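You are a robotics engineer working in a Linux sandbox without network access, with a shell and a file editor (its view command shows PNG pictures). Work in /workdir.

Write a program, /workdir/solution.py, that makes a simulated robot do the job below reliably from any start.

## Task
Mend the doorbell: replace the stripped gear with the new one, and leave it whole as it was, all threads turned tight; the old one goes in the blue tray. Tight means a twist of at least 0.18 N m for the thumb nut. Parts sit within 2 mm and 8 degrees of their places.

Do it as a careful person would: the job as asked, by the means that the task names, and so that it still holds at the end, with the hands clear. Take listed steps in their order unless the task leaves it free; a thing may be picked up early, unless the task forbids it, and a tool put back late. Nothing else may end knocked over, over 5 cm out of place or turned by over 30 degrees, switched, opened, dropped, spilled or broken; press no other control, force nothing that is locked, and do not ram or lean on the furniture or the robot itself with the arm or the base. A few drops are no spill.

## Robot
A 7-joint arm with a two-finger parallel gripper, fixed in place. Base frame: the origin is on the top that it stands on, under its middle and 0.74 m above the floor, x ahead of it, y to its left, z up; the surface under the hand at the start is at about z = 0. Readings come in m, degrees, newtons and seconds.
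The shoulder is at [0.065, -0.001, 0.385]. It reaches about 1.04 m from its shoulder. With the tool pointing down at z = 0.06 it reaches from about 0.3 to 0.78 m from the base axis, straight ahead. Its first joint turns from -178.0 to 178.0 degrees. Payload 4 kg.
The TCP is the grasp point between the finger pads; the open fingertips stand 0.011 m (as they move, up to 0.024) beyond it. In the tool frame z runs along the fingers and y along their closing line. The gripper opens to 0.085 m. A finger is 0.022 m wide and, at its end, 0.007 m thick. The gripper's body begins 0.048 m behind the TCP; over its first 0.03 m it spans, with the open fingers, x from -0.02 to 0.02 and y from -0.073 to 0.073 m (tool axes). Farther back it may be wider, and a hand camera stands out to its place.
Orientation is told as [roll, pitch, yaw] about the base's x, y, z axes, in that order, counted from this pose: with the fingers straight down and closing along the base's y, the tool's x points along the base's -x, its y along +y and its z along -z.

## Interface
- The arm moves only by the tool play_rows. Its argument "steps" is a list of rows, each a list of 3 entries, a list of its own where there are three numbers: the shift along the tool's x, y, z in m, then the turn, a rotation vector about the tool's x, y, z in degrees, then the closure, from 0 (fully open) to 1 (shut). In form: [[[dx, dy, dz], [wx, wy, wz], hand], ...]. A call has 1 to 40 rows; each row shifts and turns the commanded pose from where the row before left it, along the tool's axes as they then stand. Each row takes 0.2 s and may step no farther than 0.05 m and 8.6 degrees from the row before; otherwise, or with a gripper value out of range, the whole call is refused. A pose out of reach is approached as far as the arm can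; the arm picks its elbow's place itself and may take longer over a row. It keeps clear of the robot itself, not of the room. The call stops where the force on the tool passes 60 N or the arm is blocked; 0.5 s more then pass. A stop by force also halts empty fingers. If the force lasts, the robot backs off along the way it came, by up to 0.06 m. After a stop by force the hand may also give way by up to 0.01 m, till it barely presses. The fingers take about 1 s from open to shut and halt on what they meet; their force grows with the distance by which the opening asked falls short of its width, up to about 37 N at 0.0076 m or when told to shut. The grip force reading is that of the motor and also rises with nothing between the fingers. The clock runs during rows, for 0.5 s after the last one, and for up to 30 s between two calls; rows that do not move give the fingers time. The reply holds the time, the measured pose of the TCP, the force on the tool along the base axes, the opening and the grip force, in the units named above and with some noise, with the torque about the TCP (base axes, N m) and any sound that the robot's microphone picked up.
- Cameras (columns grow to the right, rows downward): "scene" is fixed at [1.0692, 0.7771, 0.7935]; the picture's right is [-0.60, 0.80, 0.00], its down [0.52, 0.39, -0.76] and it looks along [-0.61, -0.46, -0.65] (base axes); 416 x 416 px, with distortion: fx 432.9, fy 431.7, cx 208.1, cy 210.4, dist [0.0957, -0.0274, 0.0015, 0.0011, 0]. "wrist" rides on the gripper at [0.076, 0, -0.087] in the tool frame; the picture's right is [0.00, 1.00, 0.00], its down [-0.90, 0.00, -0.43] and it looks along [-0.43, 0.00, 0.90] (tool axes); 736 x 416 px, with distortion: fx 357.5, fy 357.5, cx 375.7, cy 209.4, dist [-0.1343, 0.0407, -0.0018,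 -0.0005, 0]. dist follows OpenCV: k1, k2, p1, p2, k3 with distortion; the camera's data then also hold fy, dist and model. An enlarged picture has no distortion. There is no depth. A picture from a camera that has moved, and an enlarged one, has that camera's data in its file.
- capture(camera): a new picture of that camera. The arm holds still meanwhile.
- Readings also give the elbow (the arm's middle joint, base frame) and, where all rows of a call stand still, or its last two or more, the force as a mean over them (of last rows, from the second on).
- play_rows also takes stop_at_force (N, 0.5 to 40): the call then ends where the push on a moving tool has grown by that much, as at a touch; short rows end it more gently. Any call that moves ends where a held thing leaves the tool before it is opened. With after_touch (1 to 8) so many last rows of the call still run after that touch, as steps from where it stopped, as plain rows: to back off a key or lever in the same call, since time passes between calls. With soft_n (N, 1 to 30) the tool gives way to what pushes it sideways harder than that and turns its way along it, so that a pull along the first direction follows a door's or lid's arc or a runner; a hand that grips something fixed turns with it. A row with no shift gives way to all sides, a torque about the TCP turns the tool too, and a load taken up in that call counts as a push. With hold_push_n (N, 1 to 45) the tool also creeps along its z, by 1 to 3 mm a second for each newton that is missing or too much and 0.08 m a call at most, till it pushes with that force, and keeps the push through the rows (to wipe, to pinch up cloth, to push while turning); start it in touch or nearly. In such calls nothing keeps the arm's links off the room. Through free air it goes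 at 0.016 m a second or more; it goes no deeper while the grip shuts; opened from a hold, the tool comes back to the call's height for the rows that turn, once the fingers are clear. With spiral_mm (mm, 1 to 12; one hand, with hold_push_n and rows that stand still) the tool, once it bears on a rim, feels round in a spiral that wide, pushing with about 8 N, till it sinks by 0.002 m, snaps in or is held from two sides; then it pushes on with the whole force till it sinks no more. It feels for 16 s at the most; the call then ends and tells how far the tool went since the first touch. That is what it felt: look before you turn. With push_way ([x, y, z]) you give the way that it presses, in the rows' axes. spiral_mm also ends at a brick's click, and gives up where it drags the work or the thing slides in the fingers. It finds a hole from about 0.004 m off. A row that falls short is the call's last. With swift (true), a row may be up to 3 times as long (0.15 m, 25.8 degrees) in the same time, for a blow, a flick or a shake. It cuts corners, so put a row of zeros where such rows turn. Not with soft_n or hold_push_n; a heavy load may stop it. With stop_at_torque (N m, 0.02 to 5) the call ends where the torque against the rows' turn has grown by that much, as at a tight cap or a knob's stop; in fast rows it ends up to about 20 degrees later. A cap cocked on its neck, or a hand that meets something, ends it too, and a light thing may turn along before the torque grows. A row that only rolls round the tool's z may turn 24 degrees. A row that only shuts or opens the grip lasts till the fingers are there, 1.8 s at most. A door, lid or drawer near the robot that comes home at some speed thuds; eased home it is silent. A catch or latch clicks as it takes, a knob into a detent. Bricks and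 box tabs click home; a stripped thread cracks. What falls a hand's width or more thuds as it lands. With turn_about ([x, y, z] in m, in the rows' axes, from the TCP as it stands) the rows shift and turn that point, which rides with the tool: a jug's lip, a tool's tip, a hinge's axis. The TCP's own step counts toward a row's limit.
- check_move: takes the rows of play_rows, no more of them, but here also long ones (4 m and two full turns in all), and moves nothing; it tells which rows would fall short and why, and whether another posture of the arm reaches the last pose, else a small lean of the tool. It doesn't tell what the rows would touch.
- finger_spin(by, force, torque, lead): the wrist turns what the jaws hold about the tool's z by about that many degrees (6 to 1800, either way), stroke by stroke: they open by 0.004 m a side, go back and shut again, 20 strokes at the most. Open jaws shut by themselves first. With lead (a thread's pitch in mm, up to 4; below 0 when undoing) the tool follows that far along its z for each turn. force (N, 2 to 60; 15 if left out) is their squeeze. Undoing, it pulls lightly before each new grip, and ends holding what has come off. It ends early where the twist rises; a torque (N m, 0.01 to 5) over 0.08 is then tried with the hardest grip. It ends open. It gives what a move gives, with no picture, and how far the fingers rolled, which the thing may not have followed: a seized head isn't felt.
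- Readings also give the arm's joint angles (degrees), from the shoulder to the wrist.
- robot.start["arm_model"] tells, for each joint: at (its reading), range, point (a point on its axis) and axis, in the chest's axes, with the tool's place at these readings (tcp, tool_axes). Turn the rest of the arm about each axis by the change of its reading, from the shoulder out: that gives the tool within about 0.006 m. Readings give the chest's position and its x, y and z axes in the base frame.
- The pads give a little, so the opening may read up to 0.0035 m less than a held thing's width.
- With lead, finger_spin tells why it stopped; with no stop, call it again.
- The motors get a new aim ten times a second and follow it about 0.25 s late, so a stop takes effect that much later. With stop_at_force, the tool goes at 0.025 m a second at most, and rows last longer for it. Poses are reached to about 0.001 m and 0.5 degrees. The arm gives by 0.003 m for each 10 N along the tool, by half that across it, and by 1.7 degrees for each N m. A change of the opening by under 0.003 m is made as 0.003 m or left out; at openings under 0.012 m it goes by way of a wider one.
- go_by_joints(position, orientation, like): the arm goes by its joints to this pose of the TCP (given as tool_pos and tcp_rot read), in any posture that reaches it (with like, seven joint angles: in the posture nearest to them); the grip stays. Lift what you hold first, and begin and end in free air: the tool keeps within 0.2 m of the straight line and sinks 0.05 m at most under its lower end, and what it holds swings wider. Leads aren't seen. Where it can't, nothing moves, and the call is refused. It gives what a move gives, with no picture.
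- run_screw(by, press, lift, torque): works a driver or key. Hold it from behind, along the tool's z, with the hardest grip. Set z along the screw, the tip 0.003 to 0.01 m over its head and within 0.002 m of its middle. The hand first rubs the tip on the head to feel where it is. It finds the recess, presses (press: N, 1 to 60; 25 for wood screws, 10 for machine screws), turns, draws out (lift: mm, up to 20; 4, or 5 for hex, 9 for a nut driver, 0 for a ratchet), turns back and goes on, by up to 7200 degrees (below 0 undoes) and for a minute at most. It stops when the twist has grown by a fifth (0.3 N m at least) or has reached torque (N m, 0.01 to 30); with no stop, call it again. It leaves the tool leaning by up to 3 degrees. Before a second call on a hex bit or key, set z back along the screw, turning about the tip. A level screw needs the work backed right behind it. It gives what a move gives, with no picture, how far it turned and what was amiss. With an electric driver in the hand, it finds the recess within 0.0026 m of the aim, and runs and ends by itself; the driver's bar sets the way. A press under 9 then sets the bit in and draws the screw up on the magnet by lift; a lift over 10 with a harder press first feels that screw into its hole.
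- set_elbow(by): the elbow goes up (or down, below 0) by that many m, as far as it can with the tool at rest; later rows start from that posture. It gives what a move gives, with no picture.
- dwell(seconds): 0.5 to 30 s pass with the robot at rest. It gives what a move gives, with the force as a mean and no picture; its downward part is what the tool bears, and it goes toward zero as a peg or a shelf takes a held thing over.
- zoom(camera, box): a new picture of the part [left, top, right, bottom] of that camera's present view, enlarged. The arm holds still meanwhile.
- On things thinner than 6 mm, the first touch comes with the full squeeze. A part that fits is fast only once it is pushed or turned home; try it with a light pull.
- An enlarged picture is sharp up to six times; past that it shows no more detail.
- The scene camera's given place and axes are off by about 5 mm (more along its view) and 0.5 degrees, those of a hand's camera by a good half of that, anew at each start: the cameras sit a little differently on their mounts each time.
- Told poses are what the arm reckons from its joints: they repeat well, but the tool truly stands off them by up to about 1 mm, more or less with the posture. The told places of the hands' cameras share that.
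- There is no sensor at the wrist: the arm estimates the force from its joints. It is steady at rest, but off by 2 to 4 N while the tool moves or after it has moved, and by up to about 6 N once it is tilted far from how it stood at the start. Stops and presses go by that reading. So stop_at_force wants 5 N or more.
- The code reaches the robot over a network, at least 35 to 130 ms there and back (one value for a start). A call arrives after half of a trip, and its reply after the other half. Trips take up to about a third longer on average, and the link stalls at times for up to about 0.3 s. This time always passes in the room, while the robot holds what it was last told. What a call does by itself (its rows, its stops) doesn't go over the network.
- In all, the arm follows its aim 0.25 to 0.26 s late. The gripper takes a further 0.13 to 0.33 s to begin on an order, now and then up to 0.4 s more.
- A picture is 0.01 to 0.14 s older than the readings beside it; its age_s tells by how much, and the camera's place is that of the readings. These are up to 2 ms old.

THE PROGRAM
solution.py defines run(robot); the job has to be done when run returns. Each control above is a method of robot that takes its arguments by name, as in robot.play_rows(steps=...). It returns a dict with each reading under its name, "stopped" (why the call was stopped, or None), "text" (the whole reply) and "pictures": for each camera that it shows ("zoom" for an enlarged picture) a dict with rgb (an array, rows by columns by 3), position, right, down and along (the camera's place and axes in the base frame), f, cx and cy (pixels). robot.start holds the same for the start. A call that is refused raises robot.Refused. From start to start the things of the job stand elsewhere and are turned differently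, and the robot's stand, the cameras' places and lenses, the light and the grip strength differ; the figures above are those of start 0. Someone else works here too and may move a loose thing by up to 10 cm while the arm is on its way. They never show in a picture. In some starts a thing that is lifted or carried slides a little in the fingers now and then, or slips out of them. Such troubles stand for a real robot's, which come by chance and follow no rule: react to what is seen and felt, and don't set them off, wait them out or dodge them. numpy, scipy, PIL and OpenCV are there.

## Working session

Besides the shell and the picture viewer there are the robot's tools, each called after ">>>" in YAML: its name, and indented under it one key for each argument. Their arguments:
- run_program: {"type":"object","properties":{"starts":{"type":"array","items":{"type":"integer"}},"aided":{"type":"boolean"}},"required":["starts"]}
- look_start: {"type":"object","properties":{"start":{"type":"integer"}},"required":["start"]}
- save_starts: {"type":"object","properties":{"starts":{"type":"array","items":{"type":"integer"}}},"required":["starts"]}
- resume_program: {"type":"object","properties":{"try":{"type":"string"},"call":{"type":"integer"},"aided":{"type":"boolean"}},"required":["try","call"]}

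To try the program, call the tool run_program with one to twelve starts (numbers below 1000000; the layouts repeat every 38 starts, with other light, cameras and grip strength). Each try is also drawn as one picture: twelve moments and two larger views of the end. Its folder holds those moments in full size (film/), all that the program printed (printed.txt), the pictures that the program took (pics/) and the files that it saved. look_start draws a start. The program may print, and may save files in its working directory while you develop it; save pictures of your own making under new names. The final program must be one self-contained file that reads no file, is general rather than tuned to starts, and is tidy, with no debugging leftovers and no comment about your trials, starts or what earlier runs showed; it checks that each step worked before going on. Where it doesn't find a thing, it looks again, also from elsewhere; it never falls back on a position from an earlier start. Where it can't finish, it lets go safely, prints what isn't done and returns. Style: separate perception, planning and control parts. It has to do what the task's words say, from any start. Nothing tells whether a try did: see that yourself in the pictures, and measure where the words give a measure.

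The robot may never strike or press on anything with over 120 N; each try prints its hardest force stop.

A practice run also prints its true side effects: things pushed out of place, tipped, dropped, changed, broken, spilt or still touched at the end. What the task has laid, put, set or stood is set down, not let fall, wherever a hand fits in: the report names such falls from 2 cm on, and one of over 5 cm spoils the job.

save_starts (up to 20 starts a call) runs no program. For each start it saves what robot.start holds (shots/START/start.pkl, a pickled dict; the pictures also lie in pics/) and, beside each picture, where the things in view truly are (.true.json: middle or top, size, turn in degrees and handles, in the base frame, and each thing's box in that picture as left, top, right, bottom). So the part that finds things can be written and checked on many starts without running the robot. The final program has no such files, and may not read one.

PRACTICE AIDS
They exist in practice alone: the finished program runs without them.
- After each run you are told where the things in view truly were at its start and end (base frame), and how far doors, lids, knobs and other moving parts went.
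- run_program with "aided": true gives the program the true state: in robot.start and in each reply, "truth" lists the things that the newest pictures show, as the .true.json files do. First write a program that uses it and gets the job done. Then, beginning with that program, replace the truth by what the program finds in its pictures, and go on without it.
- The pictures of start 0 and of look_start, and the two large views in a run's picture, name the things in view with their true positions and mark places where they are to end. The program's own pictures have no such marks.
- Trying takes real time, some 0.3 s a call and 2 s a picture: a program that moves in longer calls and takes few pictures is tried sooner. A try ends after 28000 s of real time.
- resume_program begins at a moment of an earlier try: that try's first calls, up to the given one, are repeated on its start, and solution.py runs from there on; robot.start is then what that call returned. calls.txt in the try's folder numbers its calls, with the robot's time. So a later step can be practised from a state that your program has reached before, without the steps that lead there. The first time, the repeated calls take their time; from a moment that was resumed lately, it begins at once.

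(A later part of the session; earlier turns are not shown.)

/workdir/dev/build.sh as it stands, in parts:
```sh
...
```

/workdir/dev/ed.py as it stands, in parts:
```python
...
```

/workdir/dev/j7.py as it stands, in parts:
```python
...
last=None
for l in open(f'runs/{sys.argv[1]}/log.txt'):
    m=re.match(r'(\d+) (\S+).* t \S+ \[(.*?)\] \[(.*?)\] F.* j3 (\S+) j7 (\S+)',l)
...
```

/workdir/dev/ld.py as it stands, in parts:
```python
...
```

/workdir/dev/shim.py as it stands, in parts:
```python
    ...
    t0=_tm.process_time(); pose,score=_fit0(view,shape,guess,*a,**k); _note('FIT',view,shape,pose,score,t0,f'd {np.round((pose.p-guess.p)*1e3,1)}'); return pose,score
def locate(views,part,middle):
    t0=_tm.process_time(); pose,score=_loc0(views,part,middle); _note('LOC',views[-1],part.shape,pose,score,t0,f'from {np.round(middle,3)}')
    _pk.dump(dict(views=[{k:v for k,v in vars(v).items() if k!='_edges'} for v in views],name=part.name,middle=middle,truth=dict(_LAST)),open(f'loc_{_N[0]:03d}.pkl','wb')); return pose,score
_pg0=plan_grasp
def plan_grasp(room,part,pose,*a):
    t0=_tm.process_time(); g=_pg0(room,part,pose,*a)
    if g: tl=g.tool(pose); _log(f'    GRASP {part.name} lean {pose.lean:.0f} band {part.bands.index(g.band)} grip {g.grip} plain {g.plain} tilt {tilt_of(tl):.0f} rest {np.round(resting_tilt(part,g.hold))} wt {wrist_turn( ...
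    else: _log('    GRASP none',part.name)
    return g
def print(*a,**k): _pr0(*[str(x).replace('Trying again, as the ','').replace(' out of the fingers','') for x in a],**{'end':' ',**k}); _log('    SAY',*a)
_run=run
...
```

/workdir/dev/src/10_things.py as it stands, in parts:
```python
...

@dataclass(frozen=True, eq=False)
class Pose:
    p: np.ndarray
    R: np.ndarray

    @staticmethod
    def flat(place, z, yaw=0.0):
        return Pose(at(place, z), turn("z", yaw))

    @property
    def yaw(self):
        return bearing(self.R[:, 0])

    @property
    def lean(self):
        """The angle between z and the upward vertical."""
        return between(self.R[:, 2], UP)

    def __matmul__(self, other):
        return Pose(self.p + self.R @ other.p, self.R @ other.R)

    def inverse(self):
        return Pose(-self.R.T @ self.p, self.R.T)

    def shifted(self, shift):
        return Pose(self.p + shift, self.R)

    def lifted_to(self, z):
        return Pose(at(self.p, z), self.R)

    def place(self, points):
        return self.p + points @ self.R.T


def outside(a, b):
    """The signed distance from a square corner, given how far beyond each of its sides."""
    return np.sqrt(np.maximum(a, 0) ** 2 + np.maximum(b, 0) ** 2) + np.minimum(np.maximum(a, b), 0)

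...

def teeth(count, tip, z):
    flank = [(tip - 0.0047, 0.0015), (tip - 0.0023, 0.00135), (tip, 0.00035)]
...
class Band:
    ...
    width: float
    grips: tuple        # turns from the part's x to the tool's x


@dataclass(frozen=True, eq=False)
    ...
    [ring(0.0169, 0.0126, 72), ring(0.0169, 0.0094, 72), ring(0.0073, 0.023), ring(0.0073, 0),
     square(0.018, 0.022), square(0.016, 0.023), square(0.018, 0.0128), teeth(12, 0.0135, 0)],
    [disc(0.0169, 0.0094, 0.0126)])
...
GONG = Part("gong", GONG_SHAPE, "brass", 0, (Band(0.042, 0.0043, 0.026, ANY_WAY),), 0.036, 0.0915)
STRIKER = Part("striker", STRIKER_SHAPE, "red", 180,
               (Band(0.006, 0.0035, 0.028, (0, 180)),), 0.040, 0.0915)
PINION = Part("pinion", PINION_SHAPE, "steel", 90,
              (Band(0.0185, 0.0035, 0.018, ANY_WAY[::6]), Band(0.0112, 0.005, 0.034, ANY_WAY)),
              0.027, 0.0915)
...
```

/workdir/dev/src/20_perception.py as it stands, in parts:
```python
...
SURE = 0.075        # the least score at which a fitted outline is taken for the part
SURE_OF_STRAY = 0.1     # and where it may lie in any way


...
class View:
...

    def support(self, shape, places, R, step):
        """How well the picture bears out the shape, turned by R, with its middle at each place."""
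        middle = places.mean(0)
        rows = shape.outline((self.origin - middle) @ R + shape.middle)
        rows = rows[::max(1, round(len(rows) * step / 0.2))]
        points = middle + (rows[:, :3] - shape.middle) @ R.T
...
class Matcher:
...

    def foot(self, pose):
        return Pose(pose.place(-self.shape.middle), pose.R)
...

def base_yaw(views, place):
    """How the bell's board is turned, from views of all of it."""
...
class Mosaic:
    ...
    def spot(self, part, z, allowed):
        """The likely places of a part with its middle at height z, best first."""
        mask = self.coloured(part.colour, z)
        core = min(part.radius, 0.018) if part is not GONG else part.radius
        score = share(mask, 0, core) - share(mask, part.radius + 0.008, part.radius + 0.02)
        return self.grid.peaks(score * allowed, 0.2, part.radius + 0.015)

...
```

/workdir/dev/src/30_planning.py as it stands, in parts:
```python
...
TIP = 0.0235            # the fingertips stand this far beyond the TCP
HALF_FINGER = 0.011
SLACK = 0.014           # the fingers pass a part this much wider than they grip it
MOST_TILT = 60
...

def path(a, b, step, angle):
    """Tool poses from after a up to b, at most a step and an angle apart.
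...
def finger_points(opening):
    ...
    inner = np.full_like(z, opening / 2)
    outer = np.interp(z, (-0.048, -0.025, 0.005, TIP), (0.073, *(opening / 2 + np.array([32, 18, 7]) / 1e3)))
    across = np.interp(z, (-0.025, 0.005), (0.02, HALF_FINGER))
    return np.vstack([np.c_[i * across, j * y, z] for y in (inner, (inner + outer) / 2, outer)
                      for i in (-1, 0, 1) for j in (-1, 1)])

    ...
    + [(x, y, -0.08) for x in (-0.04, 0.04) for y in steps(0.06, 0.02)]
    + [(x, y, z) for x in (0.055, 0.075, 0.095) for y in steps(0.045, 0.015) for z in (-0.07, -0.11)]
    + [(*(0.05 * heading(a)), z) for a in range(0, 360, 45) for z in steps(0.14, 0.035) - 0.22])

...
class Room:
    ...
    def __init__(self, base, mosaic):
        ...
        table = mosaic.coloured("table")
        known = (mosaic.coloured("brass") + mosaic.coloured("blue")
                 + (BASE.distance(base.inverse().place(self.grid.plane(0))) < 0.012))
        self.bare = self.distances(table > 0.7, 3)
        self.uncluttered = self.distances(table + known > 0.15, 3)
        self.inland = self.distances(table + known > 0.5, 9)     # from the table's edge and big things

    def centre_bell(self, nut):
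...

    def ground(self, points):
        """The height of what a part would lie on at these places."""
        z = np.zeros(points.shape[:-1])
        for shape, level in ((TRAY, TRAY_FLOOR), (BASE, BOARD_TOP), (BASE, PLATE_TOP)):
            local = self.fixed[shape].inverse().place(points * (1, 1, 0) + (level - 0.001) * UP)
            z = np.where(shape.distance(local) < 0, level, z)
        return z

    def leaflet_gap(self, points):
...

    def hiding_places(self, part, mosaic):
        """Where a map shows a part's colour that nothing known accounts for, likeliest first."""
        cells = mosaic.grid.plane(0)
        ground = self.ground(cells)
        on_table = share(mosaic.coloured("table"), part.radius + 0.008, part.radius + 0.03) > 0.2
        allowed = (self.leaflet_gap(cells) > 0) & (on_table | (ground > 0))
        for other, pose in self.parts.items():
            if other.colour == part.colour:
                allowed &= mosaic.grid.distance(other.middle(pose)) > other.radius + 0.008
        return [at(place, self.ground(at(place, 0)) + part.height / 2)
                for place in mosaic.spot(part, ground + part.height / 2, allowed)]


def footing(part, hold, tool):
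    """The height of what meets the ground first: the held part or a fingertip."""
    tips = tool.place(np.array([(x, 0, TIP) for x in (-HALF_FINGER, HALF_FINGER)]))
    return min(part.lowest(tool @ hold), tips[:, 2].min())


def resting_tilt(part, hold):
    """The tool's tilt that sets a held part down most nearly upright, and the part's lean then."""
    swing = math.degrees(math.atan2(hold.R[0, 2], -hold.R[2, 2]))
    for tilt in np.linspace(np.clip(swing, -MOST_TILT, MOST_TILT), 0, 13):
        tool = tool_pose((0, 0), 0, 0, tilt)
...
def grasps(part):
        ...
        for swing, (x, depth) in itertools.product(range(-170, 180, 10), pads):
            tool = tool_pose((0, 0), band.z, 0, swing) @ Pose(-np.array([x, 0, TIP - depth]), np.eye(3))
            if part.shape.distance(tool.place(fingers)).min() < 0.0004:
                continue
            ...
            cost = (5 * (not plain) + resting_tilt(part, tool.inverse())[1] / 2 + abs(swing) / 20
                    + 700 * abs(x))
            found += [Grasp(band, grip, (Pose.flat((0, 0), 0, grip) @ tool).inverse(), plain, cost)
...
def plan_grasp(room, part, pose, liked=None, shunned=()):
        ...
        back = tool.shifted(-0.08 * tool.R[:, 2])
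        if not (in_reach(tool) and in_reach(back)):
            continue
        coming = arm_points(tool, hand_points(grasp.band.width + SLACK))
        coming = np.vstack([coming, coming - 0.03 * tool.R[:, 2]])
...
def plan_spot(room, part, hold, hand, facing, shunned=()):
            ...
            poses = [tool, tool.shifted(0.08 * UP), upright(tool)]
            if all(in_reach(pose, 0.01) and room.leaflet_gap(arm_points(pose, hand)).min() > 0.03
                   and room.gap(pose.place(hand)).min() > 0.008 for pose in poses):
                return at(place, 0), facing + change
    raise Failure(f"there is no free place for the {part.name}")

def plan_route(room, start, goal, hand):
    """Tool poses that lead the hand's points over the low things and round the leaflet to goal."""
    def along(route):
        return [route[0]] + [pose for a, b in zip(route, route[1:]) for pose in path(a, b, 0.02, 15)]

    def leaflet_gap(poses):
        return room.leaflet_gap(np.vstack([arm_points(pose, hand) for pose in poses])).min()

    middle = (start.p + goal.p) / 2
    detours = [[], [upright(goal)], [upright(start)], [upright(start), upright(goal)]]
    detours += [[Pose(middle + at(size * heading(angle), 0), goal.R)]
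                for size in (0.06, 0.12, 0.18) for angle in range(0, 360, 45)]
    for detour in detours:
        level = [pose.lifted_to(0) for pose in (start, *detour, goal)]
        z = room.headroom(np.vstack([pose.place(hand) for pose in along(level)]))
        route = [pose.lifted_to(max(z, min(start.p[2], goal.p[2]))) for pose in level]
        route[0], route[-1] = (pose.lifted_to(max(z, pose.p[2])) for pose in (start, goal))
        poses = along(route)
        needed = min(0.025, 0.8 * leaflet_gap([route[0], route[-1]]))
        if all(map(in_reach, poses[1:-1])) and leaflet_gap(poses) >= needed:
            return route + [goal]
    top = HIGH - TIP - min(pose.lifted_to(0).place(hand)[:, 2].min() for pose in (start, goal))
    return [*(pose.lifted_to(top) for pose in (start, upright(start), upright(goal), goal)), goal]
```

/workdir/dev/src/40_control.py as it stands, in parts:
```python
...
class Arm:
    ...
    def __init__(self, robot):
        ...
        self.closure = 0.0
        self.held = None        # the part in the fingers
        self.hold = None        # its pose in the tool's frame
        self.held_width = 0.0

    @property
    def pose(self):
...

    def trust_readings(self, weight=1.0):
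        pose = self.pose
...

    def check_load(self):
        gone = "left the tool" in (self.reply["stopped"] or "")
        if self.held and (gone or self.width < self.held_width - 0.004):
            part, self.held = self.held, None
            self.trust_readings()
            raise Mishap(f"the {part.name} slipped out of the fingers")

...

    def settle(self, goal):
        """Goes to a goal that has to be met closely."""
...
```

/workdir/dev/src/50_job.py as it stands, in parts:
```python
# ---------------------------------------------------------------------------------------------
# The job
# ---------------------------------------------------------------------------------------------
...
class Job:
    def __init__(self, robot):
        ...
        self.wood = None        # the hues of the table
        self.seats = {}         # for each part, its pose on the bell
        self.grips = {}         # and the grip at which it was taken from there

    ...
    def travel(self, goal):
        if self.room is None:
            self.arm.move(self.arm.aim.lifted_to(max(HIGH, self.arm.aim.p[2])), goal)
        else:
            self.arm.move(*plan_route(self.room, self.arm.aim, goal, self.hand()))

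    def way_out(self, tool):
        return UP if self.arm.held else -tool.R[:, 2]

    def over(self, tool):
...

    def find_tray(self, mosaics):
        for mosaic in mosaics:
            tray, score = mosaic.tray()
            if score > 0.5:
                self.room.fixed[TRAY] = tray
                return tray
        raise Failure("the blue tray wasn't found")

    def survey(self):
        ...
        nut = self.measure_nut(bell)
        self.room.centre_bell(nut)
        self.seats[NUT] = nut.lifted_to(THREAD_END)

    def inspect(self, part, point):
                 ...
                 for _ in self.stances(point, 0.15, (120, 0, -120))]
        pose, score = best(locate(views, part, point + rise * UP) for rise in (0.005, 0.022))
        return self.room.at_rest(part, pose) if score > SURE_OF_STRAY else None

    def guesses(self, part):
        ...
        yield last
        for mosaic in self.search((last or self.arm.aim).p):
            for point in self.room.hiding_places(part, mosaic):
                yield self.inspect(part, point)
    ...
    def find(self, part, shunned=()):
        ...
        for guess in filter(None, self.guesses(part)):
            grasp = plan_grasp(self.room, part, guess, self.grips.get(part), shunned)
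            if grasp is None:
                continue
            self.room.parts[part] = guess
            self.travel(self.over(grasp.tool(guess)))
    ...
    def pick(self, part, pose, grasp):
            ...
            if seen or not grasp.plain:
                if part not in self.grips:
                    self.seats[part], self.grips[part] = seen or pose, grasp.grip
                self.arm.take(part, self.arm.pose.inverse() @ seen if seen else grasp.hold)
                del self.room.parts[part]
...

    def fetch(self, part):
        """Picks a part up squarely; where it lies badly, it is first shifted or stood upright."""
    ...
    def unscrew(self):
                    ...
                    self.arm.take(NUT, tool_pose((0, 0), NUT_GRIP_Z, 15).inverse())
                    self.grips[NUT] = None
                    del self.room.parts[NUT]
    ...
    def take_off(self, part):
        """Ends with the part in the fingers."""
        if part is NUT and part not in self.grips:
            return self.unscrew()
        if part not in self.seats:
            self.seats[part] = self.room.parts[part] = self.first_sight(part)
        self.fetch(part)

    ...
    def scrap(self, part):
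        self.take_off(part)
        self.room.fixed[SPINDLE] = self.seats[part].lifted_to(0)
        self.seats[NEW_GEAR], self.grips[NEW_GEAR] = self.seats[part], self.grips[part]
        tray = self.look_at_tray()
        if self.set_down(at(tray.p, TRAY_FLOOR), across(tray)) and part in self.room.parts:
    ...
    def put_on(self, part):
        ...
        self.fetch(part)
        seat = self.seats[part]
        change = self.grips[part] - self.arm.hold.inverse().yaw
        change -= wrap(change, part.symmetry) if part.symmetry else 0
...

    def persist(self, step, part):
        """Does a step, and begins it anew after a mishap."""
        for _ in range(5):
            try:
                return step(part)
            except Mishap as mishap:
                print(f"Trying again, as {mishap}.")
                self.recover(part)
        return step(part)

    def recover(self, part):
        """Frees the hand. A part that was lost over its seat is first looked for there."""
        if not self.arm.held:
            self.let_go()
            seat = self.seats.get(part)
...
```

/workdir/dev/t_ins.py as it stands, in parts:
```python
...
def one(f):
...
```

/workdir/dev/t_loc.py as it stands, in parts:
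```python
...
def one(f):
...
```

```bash
cd /workdir && cp -r dev/src dev/src_v2 && cat > /tmp/e.py <<'E'
exec(open('/workdir/dev/ed.py').read())
edit('10')
rep('''def teeth(count, tip, z):''','''def uprights(radius, count, low, high, first=0.0):
    """Edges along the axis, at equal turns round it."""
    return [(*(radius * heading(first + 360 * i / count)), z, *UP)
            for i in range(count) for z in np.arange(low, high, 0.0015)]


def teeth(count, tip, z):''')
rep('''square(0.018, 0.0128), teeth(12, 0.0135, 0)],''','''square(0.018, 0.0128), teeth(12, 0.0135, 0),
     uprights(0.0135, 12, 0.001, 0.008), uprights(0.0125, 4, 0.014, 0.022, 45)],''')
rep('''    grips: tuple        # turns from the part's x to the tool's x
''','''    grips: tuple        # turns from the part's x to the tool's x
    x: float = 0.0      # from the part's axis
''')
rep('''STRIKER = Part("striker", STRIKER_SHAPE, "red", 180,
               (Band(0.006, 0.0035, 0.028, (0, 180)),), 0.040, 0.0915)''','''STRIKER = Part("striker", STRIKER_SHAPE, "red", 180,
               (*(Band(z, 0.0035, 0.028, (0, 180)) for z in (0.006, 0.003)),
                *(Band(0.0045, 0.003, 0.016, (0, 180), x) for x in (-0.0337, 0.0337))),
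               0.040, 0.0915)''')
edit('20')
rep('''SURE_OF_STRAY = 0.1     # and where it may lie in any way
''','''FAIRLY_SURE = 0.05  # in each of several views
''')
rep('''    def support(self, shape, places, R, step):
        """How well the picture bears out the shape, turned by R, with its middle at each place."""
        middle = places.mean(0)
        rows = shape.outline((self.origin - middle) @ R + shape.middle)
''','''    def outline(self, shape, middle, R):
        return shape.outline((self.origin - middle) @ R + shape.middle)

    def support(self, shape, places, R, step):
        """How well the picture bears out the shape, turned by R, with its middle at each place."""
        middle = places.mean(0)
        rows = self.outline(shape, middle, R)
''')
rep('''    def foot(self, pose):''','''    def weighed(self, found):
        """The scores, raised for those poses that account for more edges, best first."""
        def weight(pose):
            return sum(len(view.outline(self.shape, pose.p, pose.R)) for view in self.views) ** 0.5

        return ranked((score * weight(pose), pose) for score, pose in found)

    def foot(self, pose):''')
cut('def locate(views','def base_yaw','''def locate(views, part, point):
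    """The pose of a part that lies in any way at a point or over it, and its worst view's score."""
    step, angle = (0.002, 10) if part.radius > 0.03 else (0.0015, 15)
    matcher = Matcher(views, part.shape, 1.5 * UP, True, part.symmetry > 0, tuple(np.eye(3)[:2]))
    places = lattice(point + 0.013 * UP, step, 8 * step, matcher.upward, 0.017)
    seeds = [seed for turns in attitudes(part, angle)
             for seed in matcher.distinct(matcher.scan(places, turns, step, 4), step, 4)]
    seeds = matcher.weighed(matcher.climb(seed, step / 2) for seed in seeds)

    def polish(pose):
        for fine in (0.0008, 0.0005, 0.0003, 0.0002):
            score, pose = matcher.aligned(pose, fine).climb(pose, fine)
        return score, pose

    _, pose = matcher.weighed(map(polish, matcher.distinct(seeds, step, 10)))[0]
    if part.shape is GEAR_SHAPE and pose.lean > 90:     # it is the same on both faces
        pose = Pose(pose.p, pose.R @ turn("x", 180))
    if part.symmetry == 90:     # the teeth repeat sooner than the whole
        _, pose = ranked(polish(Pose(pose.p, pose.R @ turn("z", 7.5 * i))) for i in range(12))[0]
    scores = [view.support(part.shape, pose.p[None], pose.R, 0.0002)[0]
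              for view in matcher.aligned(pose, 0.0002).views]
    return matcher.foot(pose), min(scores)


''')
rep('''        mask = self.coloured(part.colour, z)
''','''        mask = self.coloured(part.colour, z) * allowed
''')
rep('''        return self.grid.peaks(score * allowed, 0.2, part.radius + 0.015)''','''        return self.grid.peaks(score, 0.2, part.radius + 0.015, 4)''')
save()
E
python /tmp/e.py; sed -i 's/pose,score=best(locate(vs,part,point+r\*UP) for r in (0.005,0.022))/pose,score=locate(vs,part,point)/' dev/t_ins.py
python - <<'E'
s=open('/workdir/dev/t_ins.py').read()
s=s.replace("    rs=Pool(2)","    if len(sys.argv)>2: fs=[f for f in fs if (lambda d,vs,p,t: sys.argv[2] in p.name and apart(t['centre'],d['middle'])<0.03)(*load(f))]\n    rs=Pool(2)")
open('/workdir/dev/t_ins.py','w').write(s)
E
export OMP_NUM_THREADS=1 OPENBLAS_NUM_THREADS=1 N=3; python dev/t_ins.py 'runs/025_*' pinion; python dev/t_ins2.py; sed -i 's/rng.uniform(-0.007,0.007,3)/rng.uniform(-0.009,0.009,3)-(0,0,0.008)/' dev/t_loc.py; python dev/t_loc.py 'runs/022_start*' pinion
```

```text
pinion        MISS  0.032 min 0.032 n 373 lean  93/ 90 28/loc_293.pkl
pinion        OK    0.048 min 0.048 n 377 lean  90/ 90 28/loc_315.pkl
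pinion        OK    0.094 min 0.094 n 373 lean  90/ 90 28/loc_371.pkl
pinion        OK    0.108 min 0.108 n 377 lean  28/ 27 32/loc_226.pkl
pinion        OK    0.132 min 0.132 n 290 lean 180/180 29/loc_263.pkl
pinion        OK    0.143 min 0.143 n 354 lean   0/  0 28/loc_248.pkl
pinion        OK    0.145 min 0.145 n 354 lean   0/  0 28/loc_216.pkl
pinion        OK    0.151 min 0.151 n 359 lean   0/  0 26/loc_245.pkl
pinion        OK    0.152 min 0.152 n 362 lean   0/  0 36/loc_297.pkl
pinion        OK    0.158 min 0.158 n 362 lean   0/  0 21/loc_299.pkl
pinion        OK    0.170 min 0.170 n 352 lean   0/  0 22/loc_229.pkl
pinion        OK    0.175 min 0.175 n 355 lean   0/  0 30/loc_236.pkl
pinion        OK    0.178 min 0.178 n 359 lean   0/  0 37/loc_262.pkl
pinion        OK    0.185 min 0.185 n 359 lean   0/  0 21/loc_218.pkl
pinion 7 ok; scores 0.13 0.14 0.14 0.14 0.14 0.18 0.19 cpu 27
```

```bash
cd /workdir && cat > /tmp/e.py <<'E'
exec(open('/workdir/dev/ed.py').read())
edit('30')
rep('''def path(a, b, step, angle):''','''def righted(tool):
    """The upright tool in this one's place, or as near to it as the arm reaches."""
    if in_reach(upright(tool)):
        return upright(tool)
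    return tool_pose(nearest_in_reach(tool.p, tool.p[2]), tool.p[2], tool.yaw)


def path(a, b, step, angle):''')
rep('''    outer = np.interp(z, (-0.048, -0.025, 0.005, TIP), (0.073, *(opening / 2 + np.array([32, 18, 7]) / 1e3)))
    across = np.interp(z, (-0.025, 0.005), (0.02, HALF_FINGER))
    return np.vstack([np.c_[i * across, j * y, z] for y in (inner, (inner + outer) / 2, outer)
''','''    thickness = (0.073 - opening / 2, 0.032, 0.018, 0.007)
    outer = inner + np.interp(z, (-0.048, -0.025, 0.005, TIP), thickness)
    x = np.interp(z, (-0.025, 0.005), (0.02, HALF_FINGER))
    return np.vstack([np.c_[i * x, j * y, z] for y in (inner, (inner + outer) / 2, outer)
''')
rep('''    + [(x, y, z) for x in (0.055, 0.075, 0.095) for y in steps(0.045, 0.015) for z in (-0.07, -0.11)]
    + [(*(0.05 * heading(a)), z) for a in range(0, 360, 45) for z in steps(0.14, 0.035) - 0.22])''',
'''    + list(itertools.product((0.055, 0.075, 0.095), steps(0.045, 0.015), (-0.07, -0.11)))
    + [at(WRIST_RADIUS * heading(angle), z)
       for angle in range(0, 360, 30) for z in np.linspace(-0.08, -0.36, 12)])''')
rep('''HALF_FINGER = 0.011
''','''HALF_FINGER, WRIST_RADIUS = 0.011, 0.05
''')
rep('''    def ground(self, points):
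        """The height of what a part would lie on at these places."""
        z = np.zeros(points.shape[:-1])
        for shape, level in ((TRAY, TRAY_FLOOR), (BASE, BOARD_TOP), (BASE, PLATE_TOP)):
            local = self.fixed[shape].inverse().place(points * (1, 1, 0) + (level - 0.001) * UP)
            z = np.where(shape.distance(local) < 0, level, z)
        return z
''','''    def distance(self, shape, points):
        return shape.distance(self.fixed[shape].inverse().place(points))

    def ground(self, points):
        """The height of what a part would lie on at these places."""
        z = np.zeros(points.shape[:-1])
        for shape, level in ((TRAY, TRAY_FLOOR), (BASE, BOARD_TOP), (BASE, PLATE_TOP)):
            z[self.distance(shape, points * (1, 1, 0) + (level - 0.001) * UP) < 0] = level
        return z

    def post_gap(self, tool):
        """How far the post's tip is from the wrist; it is too thin for the hand's points to find."""
        x, y, z = tool.inverse().place(at(self.bell, POST_TOP))
        return outside(math.hypot(x, y) - WRIST_RADIUS, z + 0.075)
''')
rep('''        known = (mosaic.coloured("brass") + mosaic.coloured("blue")
                 + (BASE.distance(base.inverse().place(self.grid.plane(0))) < 0.012))
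''','''        known = (mosaic.coloured("brass") + mosaic.coloured("blue")
                 + (self.distance(BASE, self.grid.plane(0)) < 0.012))
''')
rep('''        self.inland = self.distances(table + known > 0.5, 9)     # from the table's edge and big things
''','''        self.inland = self.distances(table + known > 0.5, 9)    # from edges and big things
''')
cut('''    def hiding_places(''','''def footing(''','''    def hiding_places(self, part, mosaic):
        """Where a map shows a part's colour that nothing known accounts for, likeliest first."""
        cells = mosaic.grid.plane(0)
        ground = self.ground(cells)
        on_table = (self.grid.read(self.uncluttered, cells) > 0) & (self.distance(BASE, cells) > 0)
        allowed = (self.leaflet_gap(cells) > 0) & (on_table | (ground > 0))
        for other, pose in self.parts.items():
            if other.colour == part.colour:
                allowed &= mosaic.grid.distance(other.middle(pose)) > other.radius + 0.004
        return [at(place, self.ground(at(place, 0)) + part.height / 2)
                for place in mosaic.spot(part, ground + part.height / 2, allowed)]

    def neighbours(self, part, pose):
        """The parts that were laid aside and now lie close to this one."""
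        return [other for other, there in self.parts.items()
                if other is not OLD_GEAR and apart(there.p, self.bell) > 2 * GEAR_DISTANCE
                and apart(there.p, pose.p) < part.radius + other.radius + 0.02]


''')
rep('''            tool = tool_pose((0, 0), band.z, 0, swing) @ Pose(-np.array([x, 0, TIP - depth]), np.eye(3))
''','''            tool = tool_pose((band.x, 0), band.z, 0, swing) @ Pose.flat((-x, 0), depth - TIP)
''')
rep('''                    + 700 * abs(x))''','''                    + 700 * abs(x) + 150 * abs(band.x))''')
rep('''        if not (in_reach(tool) and in_reach(back)):
            continue
''','''        within = tool.place(finger_points(0.5 * grasp.band.width))
        if not (in_reach(tool) and in_reach(back) and room.post_gap(tool) > 0
                and room.distance(TRAY, within).min() > 0):
            continue
''')
rep('''            if all(in_reach(pose, 0.01) and room.leaflet_gap(arm_points(pose, hand)).min() > 0.03
                   and room.gap(pose.place(hand)).min() > 0.008 for pose in poses):''','''            if all(in_reach(pose, 0.01) and room.leaflet_gap(arm_points(pose, hand)).min() > 0.03
                   and min(room.post_gap(pose), *room.gap(pose.place(hand))) > 0.008
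                   for pose in poses):''')
cut('def plan_route','# ---------------------------------------------------------------------------------------------\n# Control','') if False else None
s=_F[_c[0]]; i=s.index('def plan_route')
_F[_c[0]]=s[:i]+'''def plan_route(room, start, goal, hand):
    """Tool poses that lead the hand's points over the low things and round the leaflet to goal.

    Where it can, the tool is tilted only at the two ends, as swinging it about winds up the wrist.
    """
    def along(route):
        return [route[0]] + [pose for leg in zip(route, route[1:]) for pose in path(*leg, 0.02, 15)]

    def leaflet_gap(poses):
        return room.leaflet_gap(np.vstack([arm_points(pose, hand) for pose in poses])).min()

    first, last = righted(start), righted(goal)
    middle = (start.p + goal.p) / 2
    asides = [Pose(middle + at(size * heading(angle), 0), last.R)
              for size in (0.06, 0.12, 0.18) for angle in range(0, 360, 45)]
    for detour in [[first, last], [last], [first], []] + [[aside] for aside in asides]:
        level = [pose.lifted_to(0) for pose in (start, *detour, goal)]
        z = room.headroom(np.vstack([pose.place(hand) for pose in along(level)]))
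        route = [pose.lifted_to(max(z, min(start.p[2], goal.p[2]))) for pose in level]
        for i, end in ((0, start), (-1, goal)):
            route = [pose.lifted_to(max(z, end.p[2])) if apart(pose.p, end.p) < 1e-6 else pose
                     for pose in route]
        poses = along(route)
        needed = min(0.025, 0.8 * leaflet_gap([route[0], route[-1]]))
        if all(map(in_reach, poses[1:-1])) and leaflet_gap(poses) >= needed:
            return route + [goal]
    top = HIGH - TIP - min(pose.lifted_to(0).place(hand)[:, 2].min() for pose in (start, goal))
    ends = [pose.lifted_to(top) for pose in (start, goal)]
    return [*filter(in_reach, ends[:1]), *map(righted, ends), *filter(in_reach, ends[1:]), goal]


'''
rep('''        for i, end in ((0, start), (-1, goal)):
            route = [pose.lifted_to(max(z, end.p[2])) if apart(pose.p, end.p) < 1e-6 else pose
                     for pose in route]
''','''        half = (len(route) + 1) // 2
''')
rep('''        route = [pose.lifted_to(max(z, min(start.p[2], goal.p[2]))) for pose in level]
        half = (len(route) + 1) // 2
''','''        route = [pose.lifted_to(max(z, pose.p[2])) for pose in (start, *detour, goal)]
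''')
rep('''    middle = (start.p + goal.p) / 2
    asides = [Pose(middle + at(size * heading(angle), 0), last.R)
''','''    middle = at((start.p + goal.p) / 2, min(start.p[2], goal.p[2]))
    asides = [Pose(middle + at(size * heading(angle), 0), last.R)
''')
edit('40')
rep('''        self.held_width = 0.0
''','''        self.held_width = 0.0
        self.parted = None      # where a part last left the fingers
''')
rep('''    def trust_readings(self''','''    @property
    def wound(self):
        """Whether tilting the tool has left the elbow far to one side, or the wrist turned over."""
        angles = self.reply["joint angles"]
        return tilt_of(self.aim) < 5 and (abs(angles[2]) > 62 or abs(angles[4]) > 100)

    def trust_readings(self''')
rep('''    def check_load(self):''','''    def lose(self):
        if self.held:
            self.held, self.parted = None, self.carried.p

    def check_load(self):''')
rep('''            part, self.held = self.held, None
            self.trust_readings()
''','''            part = self.held
            self.lose()
            self.trust_readings()
''')
rep('''        self.held = None
        if self.closure !=''','''        self.lose()
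        if self.closure !=''')
rep('''    def settle(self, goal):''','''    def unwind(self, place):
        """Goes by the joints to the plainest posture, with the tool upright and facing outward."""
        self.reply = self.robot.go_by_joints(
            position=place.tolist(), orientation=[0, 0, wrap(outward(place) + 180)],
            like=[outward(place), 20, 0, 90, 0, 70, 0])
        self.trust_readings()
        self.check_load()

    def settle(self, goal):''')
edit('50')
rep('''        self.seats = {}         # for each part, its pose on the bell
        self.grips = {}         # and the grip at which it was taken from there''','''        self.seats = {}         # for each part's shape, its pose on the bell
        self.grips = {}         # and the grip at which it was taken from there''')
rep('''        if self.room is None:
            self.arm.move(self.arm.aim.lifted_to(max(HIGH, self.arm.aim.p[2])), goal)
        else:
            self.arm.move(*plan_route(self.room, self.arm.aim, goal, self.hand()))
''','''        if self.room is None:
            return self.arm.move(self.arm.aim.lifted_to(max(HIGH, self.arm.aim.p[2])), goal)
        if self.arm.wound:
            aloft = righted(self.arm.aim.lifted_to(HIGH + 0.09))
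            self.arm.move(*plan_route(self.room, self.arm.aim, aloft, self.hand()))
            self.arm.unwind(aloft.p)
        self.arm.move(*plan_route(self.room, self.arm.aim, goal, self.hand()))
''')
rep('''        self.seats[NUT] = nut.lifted_to(THREAD_END)''','''        self.seats[NUT.shape] = nut.lifted_to(THREAD_END)''')
rep('''        pose, score = best(locate(views, part, point + rise * UP) for rise in (0.005, 0.022))
        return self.room.at_rest(part, pose) if score > SURE_OF_STRAY else None
''','''        pose, score = locate(views, part, point)
        return self.room.at_rest(part, pose) if score > FAIRLY_SURE else None
''')
rep('''        for mosaic in self.search((last or self.arm.aim).p):
            for point in''','''        for mosaic in self.search(last.p if last else self.arm.parted):
            self.note_tray(mosaic)
            for point in''')
rep('''    def find_tray(self, mosaics):
        for mosaic in mosaics:
            tray, score = mosaic.tray()
            if score > 0.5:
                self.room.fixed[TRAY] = tray
                return tray
        raise Failure("the blue tray wasn't found")
''','''    def note_tray(self, mosaic, least=0.75):
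        """Takes the tray's pose from a map, and tells whether that shows it well enough."""
        tray, score = mosaic.tray()
        if score > least:
            self.room.fixed[TRAY] = tray
        return score > least

    def find_tray(self, mosaics):
        if not any(self.note_tray(mosaic, 0.5) for mosaic in mosaics):
            raise Failure("the blue tray wasn't found")
        return self.room.fixed[TRAY]
''')
rep('''            grasp = plan_grasp(self.room, part, guess, self.grips.get(part), shunned)
            if grasp is None:
                continue
''','''            grasp = plan_grasp(self.room, part, guess, self.grips.get(part.shape), shunned)
            if grasp is None:
                self.make_room(part, guess)
                continue
''')
rep('''                if part not in self.grips:
                    self.seats[part], self.grips[part] = seen or pose, grasp.grip
''','''                if part is not NEW_GEAR and part.shape not in self.grips:
                    self.seats[part.shape], self.grips[part.shape] = seen or pose, grasp.grip
''')
rep('''    def fetch(self, part):''','''    def make_room(self, part, pose):
        """Shifts a part that keeps the fingers from this one, if there is such."""
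        for other in self.room.neighbours(part, pose):
            if plan_grasp(self.room, other, self.room.parts[other]):
                self.room.parts[part] = pose
                self.pick_up(other)
                self.park()
                raise Mishap(f"the {other.name} was in the way")

    def fetch(self, part):''')
rep('''                    self.grips[NUT] = None''','''                    self.grips[NUT.shape] = None''')
rep('''        if part is NUT and part not in self.grips:
            return self.unscrew()
        if part not in self.seats:
            self.seats[part] = self.room.parts[part] = self.first_sight(part)
''','''        if part is NUT and part.shape not in self.grips:
            return self.unscrew()
        if part.shape not in self.seats:
            self.seats[part.shape] = self.room.parts[part] = self.first_sight(part)
            if part is OLD_GEAR:
                self.room.fixed[SPINDLE] = self.seats[part.shape].lifted_to(0)
''')
rep('''        self.room.fixed[SPINDLE] = self.seats[part].lifted_to(0)
        self.seats[NEW_GEAR], self.grips[NEW_GEAR] = self.seats[part], self.grips[part]
''','')
rep('''        seat = self.seats[part]
        change = self.grips[part] - self.arm.hold.inverse().yaw''','''        seat = self.seats[part.shape]
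        change = self.grips[part.shape] - self.arm.hold.inverse().yaw''')
rep('''            seat = self.seats.get(part)
''','''            seat = self.seats.get(part.shape)
''')
rep('''        self.parted = None      # where a part last left the fingers
''','''        self.parted = None
''') if False else None
rep('''        self.room.centre_bell(nut)
''','''        self.room.centre_bell(nut)
''')
edit('40')
rep("        self.parted = None      # where a part last left the fingers\n","        self.parted = None      # where a part last left the fingers\n")
edit('50')
rep('''        for mosaic in self.search(last.p if last else self.arm.parted):''','''        for mosaic in self.search((last or self.arm.parted or self.arm.aim).p):''')
edit('40')
rep("self.held, self.parted = None, self.carried.p","self.held, self.parted = None, self.carried")
rep("# where a part last left the fingers","# the pose in which a part last left them")
save()
E
python /tmp/e.py; dev/build.sh; grep -n "def run(robot)" -A22 dev/src/50_job.py; cat dev/t_plan.py | head -40
```

```text
1755 solution.py
468:def run(robot):
469-    job = Job(robot)
470-    undone = [("find", job.get_ready, NEW_GEAR)]
471-    undone += [("take off", job.lay_aside, part) for part in (NUT, GONG, STRIKER, PINION)]
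472-    undone += [("lay in the tray", job.scrap, OLD_GEAR)]
473-    undone += [("put on", job.put_on, part) for part in (NEW_GEAR, PINION, STRIKER, GONG)]
474-    undone += [("screw on", job.screw_on, NUT)]
475-    try:
476-        job.survey()
477-        while undone:
478-            job.persist(*undone[0][1:])
479-            undone.pop(0)
480-        print("The doorbell is mended.")
481-    except (Failure, robot.Refused) as failure:
482-        print(f"Stopped, as {failure}. Not done:",
483-              "; ".join(f"{words} the {part.name}" for words, _, part in undone))
484-    with contextlib.suppress(Failure, robot.Refused):
485-        job.withdraw()
exec(open('/workdir/dev/ld.py').read())
o=[]
for d in sorted(glob.glob(sys.argv[1])):
    T=pickle.load(open(d+'/truth.pkl','rb')); c=np.array(T['brass gong']['centre'][:2]); views=over(d)
    wood=np.median([table_hues(v,c) for v in views],0); m=Mosaic(views,wood,c,0.45); room=Room(c,m); room.tray,ts=m.tray()
    g=Pose.flat(T['new gear']['centre'],0,T['new gear']['yaw']); room.lying[NEW_GEAR]=g; t0=time.time()
    gr=plan_grasp(room,NEW_GEAR,g,[11.25*k for k in (1,7,9,15,17,23,25,31)]); tl=gr.tool(NEW_GEAR,g)
    im=cv2.cvtColor(np.clip(room.bare*2500+60*(room.open>0),0,255).astype(np.uint8),cv2.COLOR_GRAY2BGR); px=lambda p:tuple(np.rint((p[:2]-m.grid.xy[0,0])/CELL).astype(int).tolist())
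    for part in (NUT,GONG,STRIKER,PINION):
        hold=Pose(np.array([0,0,part.grip_z]),np.diag([1.,-1,-1]))
        try: s=plan_spot(room,part,hold,outward(c))
        except Failure as e: print(e); continue
        room.lying[part]=s; cv2.circle(im,px(s.p),int(part.radius/CELL),(0,0,255),1)
    for p in hand_points(tl,0.049): cv2.circle(im,px(p),0,(255,0,0) if p[2]<0.27 else (255,200,0),-1)
    r=plan_route(room,tool_pose(c,0.13,outward(c)),tl.lifted_to(0.085),0.049,TIP,0.045)
    for a,b in zip(r,r[1:]): cv2.line(im,px(a.p),px(b.p),(0,200,0),1)
    print(d[9:],round(ts,2),gr,round(wrist_turn(tl)),'tall',round(room.hand_gap(tl,0.049),3),len(r),round(max(x.p[2] for x in r),2),round(time.time()-t0,1)); o.append(im[::-1])
while len(o)%4: o.append(o[0]*0)
cv2.imwrite('dev/a.png',np.vstack([np.hstack(o[k:k+4]) for k in range(0,len(o),4)]))
```

```bash
cd /workdir && cat > /tmp/e.py <<'E'
exec(open('/workdir/dev/ed.py').read())
edit('50')
cut('''    def persist(self, step, part):''','''    def recover(self''','''    def persist(self, step, part):
        """Does a step, and begins it anew after a mishap."""
        for again in range(6):
            try:
                if again:
                    self.recover(part)
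                return step(part)
            except Mishap as mishap:
                print(f"Held up, as {mishap}.")
        raise Failure(f"the {part.name} went amiss too often")

    def is_off(self, part):
        shape = part.shape
        return shape in self.grips and not is_at(self.room.parts.get(part), self.seats[shape])

''')
s=_F[_c[0]]; i=s.index('    try:\n        job.survey()')
_F[_c[0]]=s[:i]+'''    try:
        job.survey()
        for words, step, part in list(undone):
            try:
                job.persist(step, part)
                undone.remove((words, step, part))
            except Failure as failure:
                if part is not OLD_GEAR or not job.is_off(part):
                    raise
                print(f"Going on, though {failure}.")
    except (Failure, robot.Refused) as failure:
        print(f"Stopped, as {failure}.")
    with contextlib.suppress(Failure, robot.Refused):
        job.withdraw()
    if undone:
        print("Not done:", "; ".join(f"{words} the {part.name}" for words, _, part in undone))
    else:
        print("The doorbell is mended.")
'''
edit('/workdir/dev/shim.py')
rep("'Trying again, as the '","'Held up, as the '")
rep("""def locate(views,part,middle):""","""def locate(views,part,middle):""")
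rep("name=part.name,middle=middle,","name=part.name,middle=middle+0.022*UP,")
save()
E
python /tmp/e.py; dev/build.sh; cat > dev/t_mc.py <<'E'
exec(open('/workdir/dev/ld.py').read())
from collections import Counter
rng=np.random.default_rng(0); C=Counter(); T0=time.time()
for d in sorted(glob.glob(sys.argv[1])):
    L=[l for l in open(d+'/log.txt') if 'TRUE brass gong' in l][0]; c=np.array(eval(L[L.index('('):L.index(')')+1]))[:2]
    views=over(d); wood=np.median([table_hues(v,c) for v in views],0); m=Mosaic(views,wood,c,0.45)
    room=Room(Pose.flat(c,0,base_yaw(views,c)),m); room.fixed[TRAY]=m.tray()[0]
    room.parts={}
    for part in (NUT,GONG):
        hold=[g for g in grasps(part) if g.plain][0].hold
        s,f=plan_spot(room,part,hold,hand_points(0.026),outward(c)); room.parts[part]=Pose.flat(s,0)
    keep=dict(room.parts)
    for part,leans in ((STRIKER,(0,180)),(PINION,(0,68,180)),(NUT,(90,133)),(NEW_GEAR,(0,))):
      for lean in leans:
        for k in range(6):
            room.parts={p:q for p,q in keep.items() if p is not part}
            while True:
                R=turn('z',rng.uniform(0,360))@turn('y',lean)@turn('z',0 if part is STRIKER else rng.uniform(0,360))
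                xy=c+rng.uniform(0.08,0.2)*heading(rng.uniform(0,360)); pose=Pose(at(xy,0),R); pose=pose.shifted(-part.lowest(pose)*UP)
                h=pose.place(part.shape.hull)
                if room.gap(h).min()>0 and room.leaflet_gap(h).min()>0: break
            g=plan_grasp(room,part,pose); key=(part.name,lean)
            if g is None:
                C[key,'blocked' if room.neighbours(part,pose) else 'none']+=1
                if not room.neighbours(part,pose): print(d[-2:],key,np.round(xy,2),'r %.2f leaf %.3f gap %.3f'%(apart(xy,SHOULDER),room.leaflet_gap(h).min(),room.gap(h,most=0.05).min()))
                continue
            try: s,f=plan_spot(room,part,g.hold,hand_points(g.band.width),g.tool(pose).yaw)
            except Failure: C[key,'nospot']+=1; continue
            res=resting_tilt(part,g.hold)[1]; C[key,'plain' if g.plain else 'res<=30' if res<=30 else 'res<=80' if res<=80 else 'res>80']+=1
for key in sorted({k[0] for k in C}): print(key,{k[1]:v for k,v in sorted(C.items()) if k[0]==key})
print(time.time()-T0)
E
OMP_NUM_THREADS=1 python dev/t_mc.py 'runs/025_*'
```

```text
1767 solution.py
Still running in the background as job /tmp/bash_jobs.1000/ca89131a901e (pid 26619).
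```

```bash
cat /tmp/bash_jobs.1000/ca89131a901e/stdout /tmp/bash_jobs.1000/ca89131a901e/stderr | cut -c1-150
```

```text
1767 solution.py
21 ('thumb nut', 90) [0.58 0.12] r 0.53 leaf 0.163 gap 0.006
21 ('thumb nut', 90) [0.41 0.04] r 0.36 leaf 0.004 gap 0.002
21 ('thumb nut', 90) [0.32 0.11] r 0.28 leaf 0.001 gap 0.003
21 ('thumb nut', 133) [ 0.54 -0.08] r 0.48 leaf 0.010 gap 0.005
22 ('thumb nut', 90) [0.52 0.11] r 0.48 leaf 0.116 gap 0.000
25 ('striker', 0) [0.71 0.55] r 0.85 leaf 0.364 gap 0.008
25 ('striker', 0) [0.74 0.5 ] r 0.85 leaf 0.336 gap 0.050
25 ('striker', 180) [0.65 0.57] r 0.82 leaf 0.393 gap 0.002
25 ('pinion', 68) [0.43 0.46] r 0.59 leaf 0.250 gap 0.001
25 ('thumb nut', 90) [0.55 0.32] r 0.59 leaf 0.169 gap 0.001
25 ('new gear', 0) [0.7  0.44] r 0.78 leaf 0.292 gap 0.005
26 ('pinion', 68) [ 0.72 -0.19] r 0.69 leaf 0.255 gap 0.000
26 ('thumb nut', 90) [ 0.49 -0.07] r 0.43 leaf 0.193 gap 0.003
28 ('striker', 0) [ 0.37 -0.15] r 0.34 leaf 0.001 gap 0.007
28 ('pinion', 68) [ 0.37 -0.13] r 0.34 leaf 0.027 gap 0.003
28 ('thumb nut', 90) [ 0.52 -0.04] r 0.46 leaf 0.183 gap 0.008
28 ('thumb nut', 133) [ 0.48 -0.24] r 0.48 leaf 0.016 gap 0.007
28 ('thumb nut', 133) [ 0.37 -0.15] r 0.35 leaf 0.021 gap 0.015
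29 ('striker', 180) [ 0.53 -0.14] r 0.49 leaf 0.034 gap 0.001
29 ('pinion', 68) [ 0.56 -0.24] r 0.55 leaf 0.004 gap 0.035
29 ('pinion', 68) [ 0.53 -0.14] r 0.49 leaf 0.035 gap 0.002
29 ('thumb nut', 90) [ 0.55 -0.16] r 0.51 leaf 0.037 gap 0.009
29 ('thumb nut', 133) [ 0.51 -0.13] r 0.47 leaf 0.040 gap 0.001
30 ('thumb nut', 90) [ 0.43 -0.19] r 0.41 leaf 0.077 gap 0.010
30 ('thumb nut', 90) [ 0.4  -0.09] r 0.35 leaf 0.101 gap 0.007
30 ('thumb nut', 133) [ 0.4  -0.04] r 0.35 leaf 0.145 gap 0.003
34 ('striker', 0) [ 0.45 -0.13] r 0.41 leaf 0.119 gap 0.001
35 ('thumb nut', 90) [0.55 0.32] r 0.58 leaf 0.062 gap 0.007
36 ('striker', 0) [ 0.49 -0.22] r 0.48 leaf 0.010 gap 0.011
36 ('striker', 180) [ 0.66 -0.1 ] r 0.60 leaf 0.181 gap 0.001
36 ('pinion', 68) [ 0.45 -0.05] r 0.39 leaf 0.119 gap 0.004
36 ('thumb nut', 90) [ 0.49 -0.24] r 0.49 leaf 0.002 gap 0.002
36 ('thumb nut', 90) [ 0.45 -0.04] r 0.39 leaf 0.123 gap 0.003
36 ('thumb nut', 90) [ 0.46 -0.05] r 0.40 leaf 0.129 gap 0.008
36 ('thumb nut', 133) [ 0.39 -0.19] r 0.38 leaf 0.003 gap 0.002
36 ('new gear', 0) [ 0.47 -0.08] r 0.41 leaf 0.106 gap 0.001
('new gear', 0) {'none': 2, 'plain': 50, 'res<=30': 20}
('pinion', 0) {'plain': 58, 'res<=30': 14}
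('pinion', 68) {'none': 6, 'res<=30': 66}
('pinion', 180) {'res<=80': 45, 'res>80': 27}
('striker', 0) {'none': 5, 'plain': 43, 'res<=30': 24}
('striker', 180) {'none': 3, 'res<=80': 41, 'res>80': 28}
('thumb nut', 90) {'blocked': 1, 'none': 14, 'res<=30': 54, 'res<=80': 3}
('thumb nut', 133) {'none': 6, 'nospot': 1, 'res<=30': 8, 'res<=80': 55, 'res>80': 2}
628.0417680740356
```

```bash
cd /workdir && cat > /tmp/e.py <<'E'
exec(open('/workdir/dev/ed.py').read())
edit('30')
rep('''    swing = math.degrees(math.atan2(hold.R[0, 2], -hold.R[2, 2]))
''','''    if abs(hold.R[1, 2]) > 0.7:     # held by its ends
        return 0, 90
    swing = math.degrees(math.atan2(hold.R[0, 2], -hold.R[2, 2]))
''')
cut('''@dataclass(frozen=True, eq=False)
class Grasp:''','''def plan_grasp''','''@dataclass(frozen=True, eq=False)
class Grasp:
    width: float
    grip: float     # the turn about the part's axis
    hold: Pose      # of the part in the tool's frame
    plain: bool     # by the part's first band, with the fingers along its axis
    cost: float

    def tool(self, pose):
        return pose @ self.hold.inverse()


@functools.cache
def grasps(part):
    """All ways to hold a part; those cost less that let it be set upright with a deep grip."""
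    found = []

    def add(width, tool, grips, cost):
        fingers = np.vstack([finger_points(width + extra) for extra in (0.003, SLACK)])
        if part.shape.distance(tool.place(fingers)).min() > 0.0004:
            cost += 5 * (cost > 0) + resting_tilt(part, tool.inverse())[1] / 2
            found.extend(Grasp(width, grip, (Pose.flat((0, 0), 0, grip) @ tool).inverse(),
                               cost < 1, cost) for grip in grips)

    for rank, band in enumerate(part.bands):
        pads = ((0, band.depth), (0.004, 0.005), (-0.004, 0.005), (0.006, 0.001), (-0.006, 0.001))
        for swing, (x, depth) in itertools.product(range(-170, 180, 10), pads):
            tool = tool_pose((band.x, 0), band.z, 0, swing) @ Pose.flat((-x, 0), depth - TIP)
            add(band.width, tool, band.grips, rank + abs(swing) / 20 + 700 * abs(x))
    if part.radius < 0.02:
        for side in (90, -90):
            tool = Pose(part.shape.middle, turn("x", side)) @ Pose.flat((0, 0), 0.007 - TIP)
            add(part.height, tool, ANY_WAY, 5)
    return found


''')
s=_F[_c[0]]; _F[_c[0]]=s.replace('grasp.band.width','grasp.width')
edit('50'); s=_F[_c[0]]; _F[_c[0]]=s.replace('grasp.band.width','grasp.width')
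edit('/workdir/dev/shim.py'); rep("band {part.bands.index(g.band)}","w {g.width}")
edit('/workdir/dev/t_mc.py'); rep("g.band.width","g.width")
rep("((STRIKER,(0,180)),(PINION,(0,68,180)),(NUT,(90,133)),(NEW_GEAR,(0,)))","((PINION,(68,)),(NUT,(90,133)))")
save()
E
python /tmp/e.py; dev/build.sh; OMP_NUM_THREADS=1 python dev/t_mc.py 'runs/025_*' | tail -22
```

```text
1774 solution.py
21 ('thumb nut', 90) [0.6  0.12] r 0.55 leaf 0.169 gap 0.012
21 ('thumb nut', 90) [0.42 0.04] r 0.36 leaf 0.008 gap 0.008
22 ('pinion', 68) [ 0.53 -0.09] r 0.48 leaf 0.006 gap 0.002
22 ('thumb nut', 90) [ 0.52 -0.07] r 0.46 leaf 0.003 gap 0.002
22 ('thumb nut', 133) [ 0.49 -0.03] r 0.43 leaf 0.006 gap 0.005
28 ('pinion', 68) [ 0.46 -0.23] r 0.46 leaf 0.004 gap 0.002
28 ('pinion', 68) [ 0.43 -0.21] r 0.42 leaf 0.005 gap 0.003
28 ('thumb nut', 90) [ 0.34 -0.14] r 0.32 leaf 0.004 gap 0.010
28 ('thumb nut', 133) [ 0.53 -0.03] r 0.47 leaf 0.180 gap 0.005
29 ('thumb nut', 90) [ 0.4  -0.04] r 0.34 leaf 0.002 gap 0.002
29 ('thumb nut', 90) [ 0.57 -0.16] r 0.54 leaf 0.047 gap 0.000
29 ('thumb nut', 133) [ 0.39 -0.03] r 0.34 leaf 0.009 gap 0.005
29 ('thumb nut', 133) [ 0.38 -0.01] r 0.32 leaf 0.031 gap 0.004
32 ('thumb nut', 90) [ 0.45 -0.2 ] r 0.44 leaf 0.067 gap 0.004
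37 ('thumb nut', 133) [ 0.73 -0.17] r 0.69 leaf 0.199 gap 0.002
('pinion', 68) {'none': 3, 'res<=30': 69}
('thumb nut', 90) {'none': 7, 'res<=30': 48, 'res<=80': 13, 'res>80': 4}
('thumb nut', 133) {'none': 5, 'res<=30': 10, 'res<=80': 56, 'res>80': 1}
291.14441204071045
```

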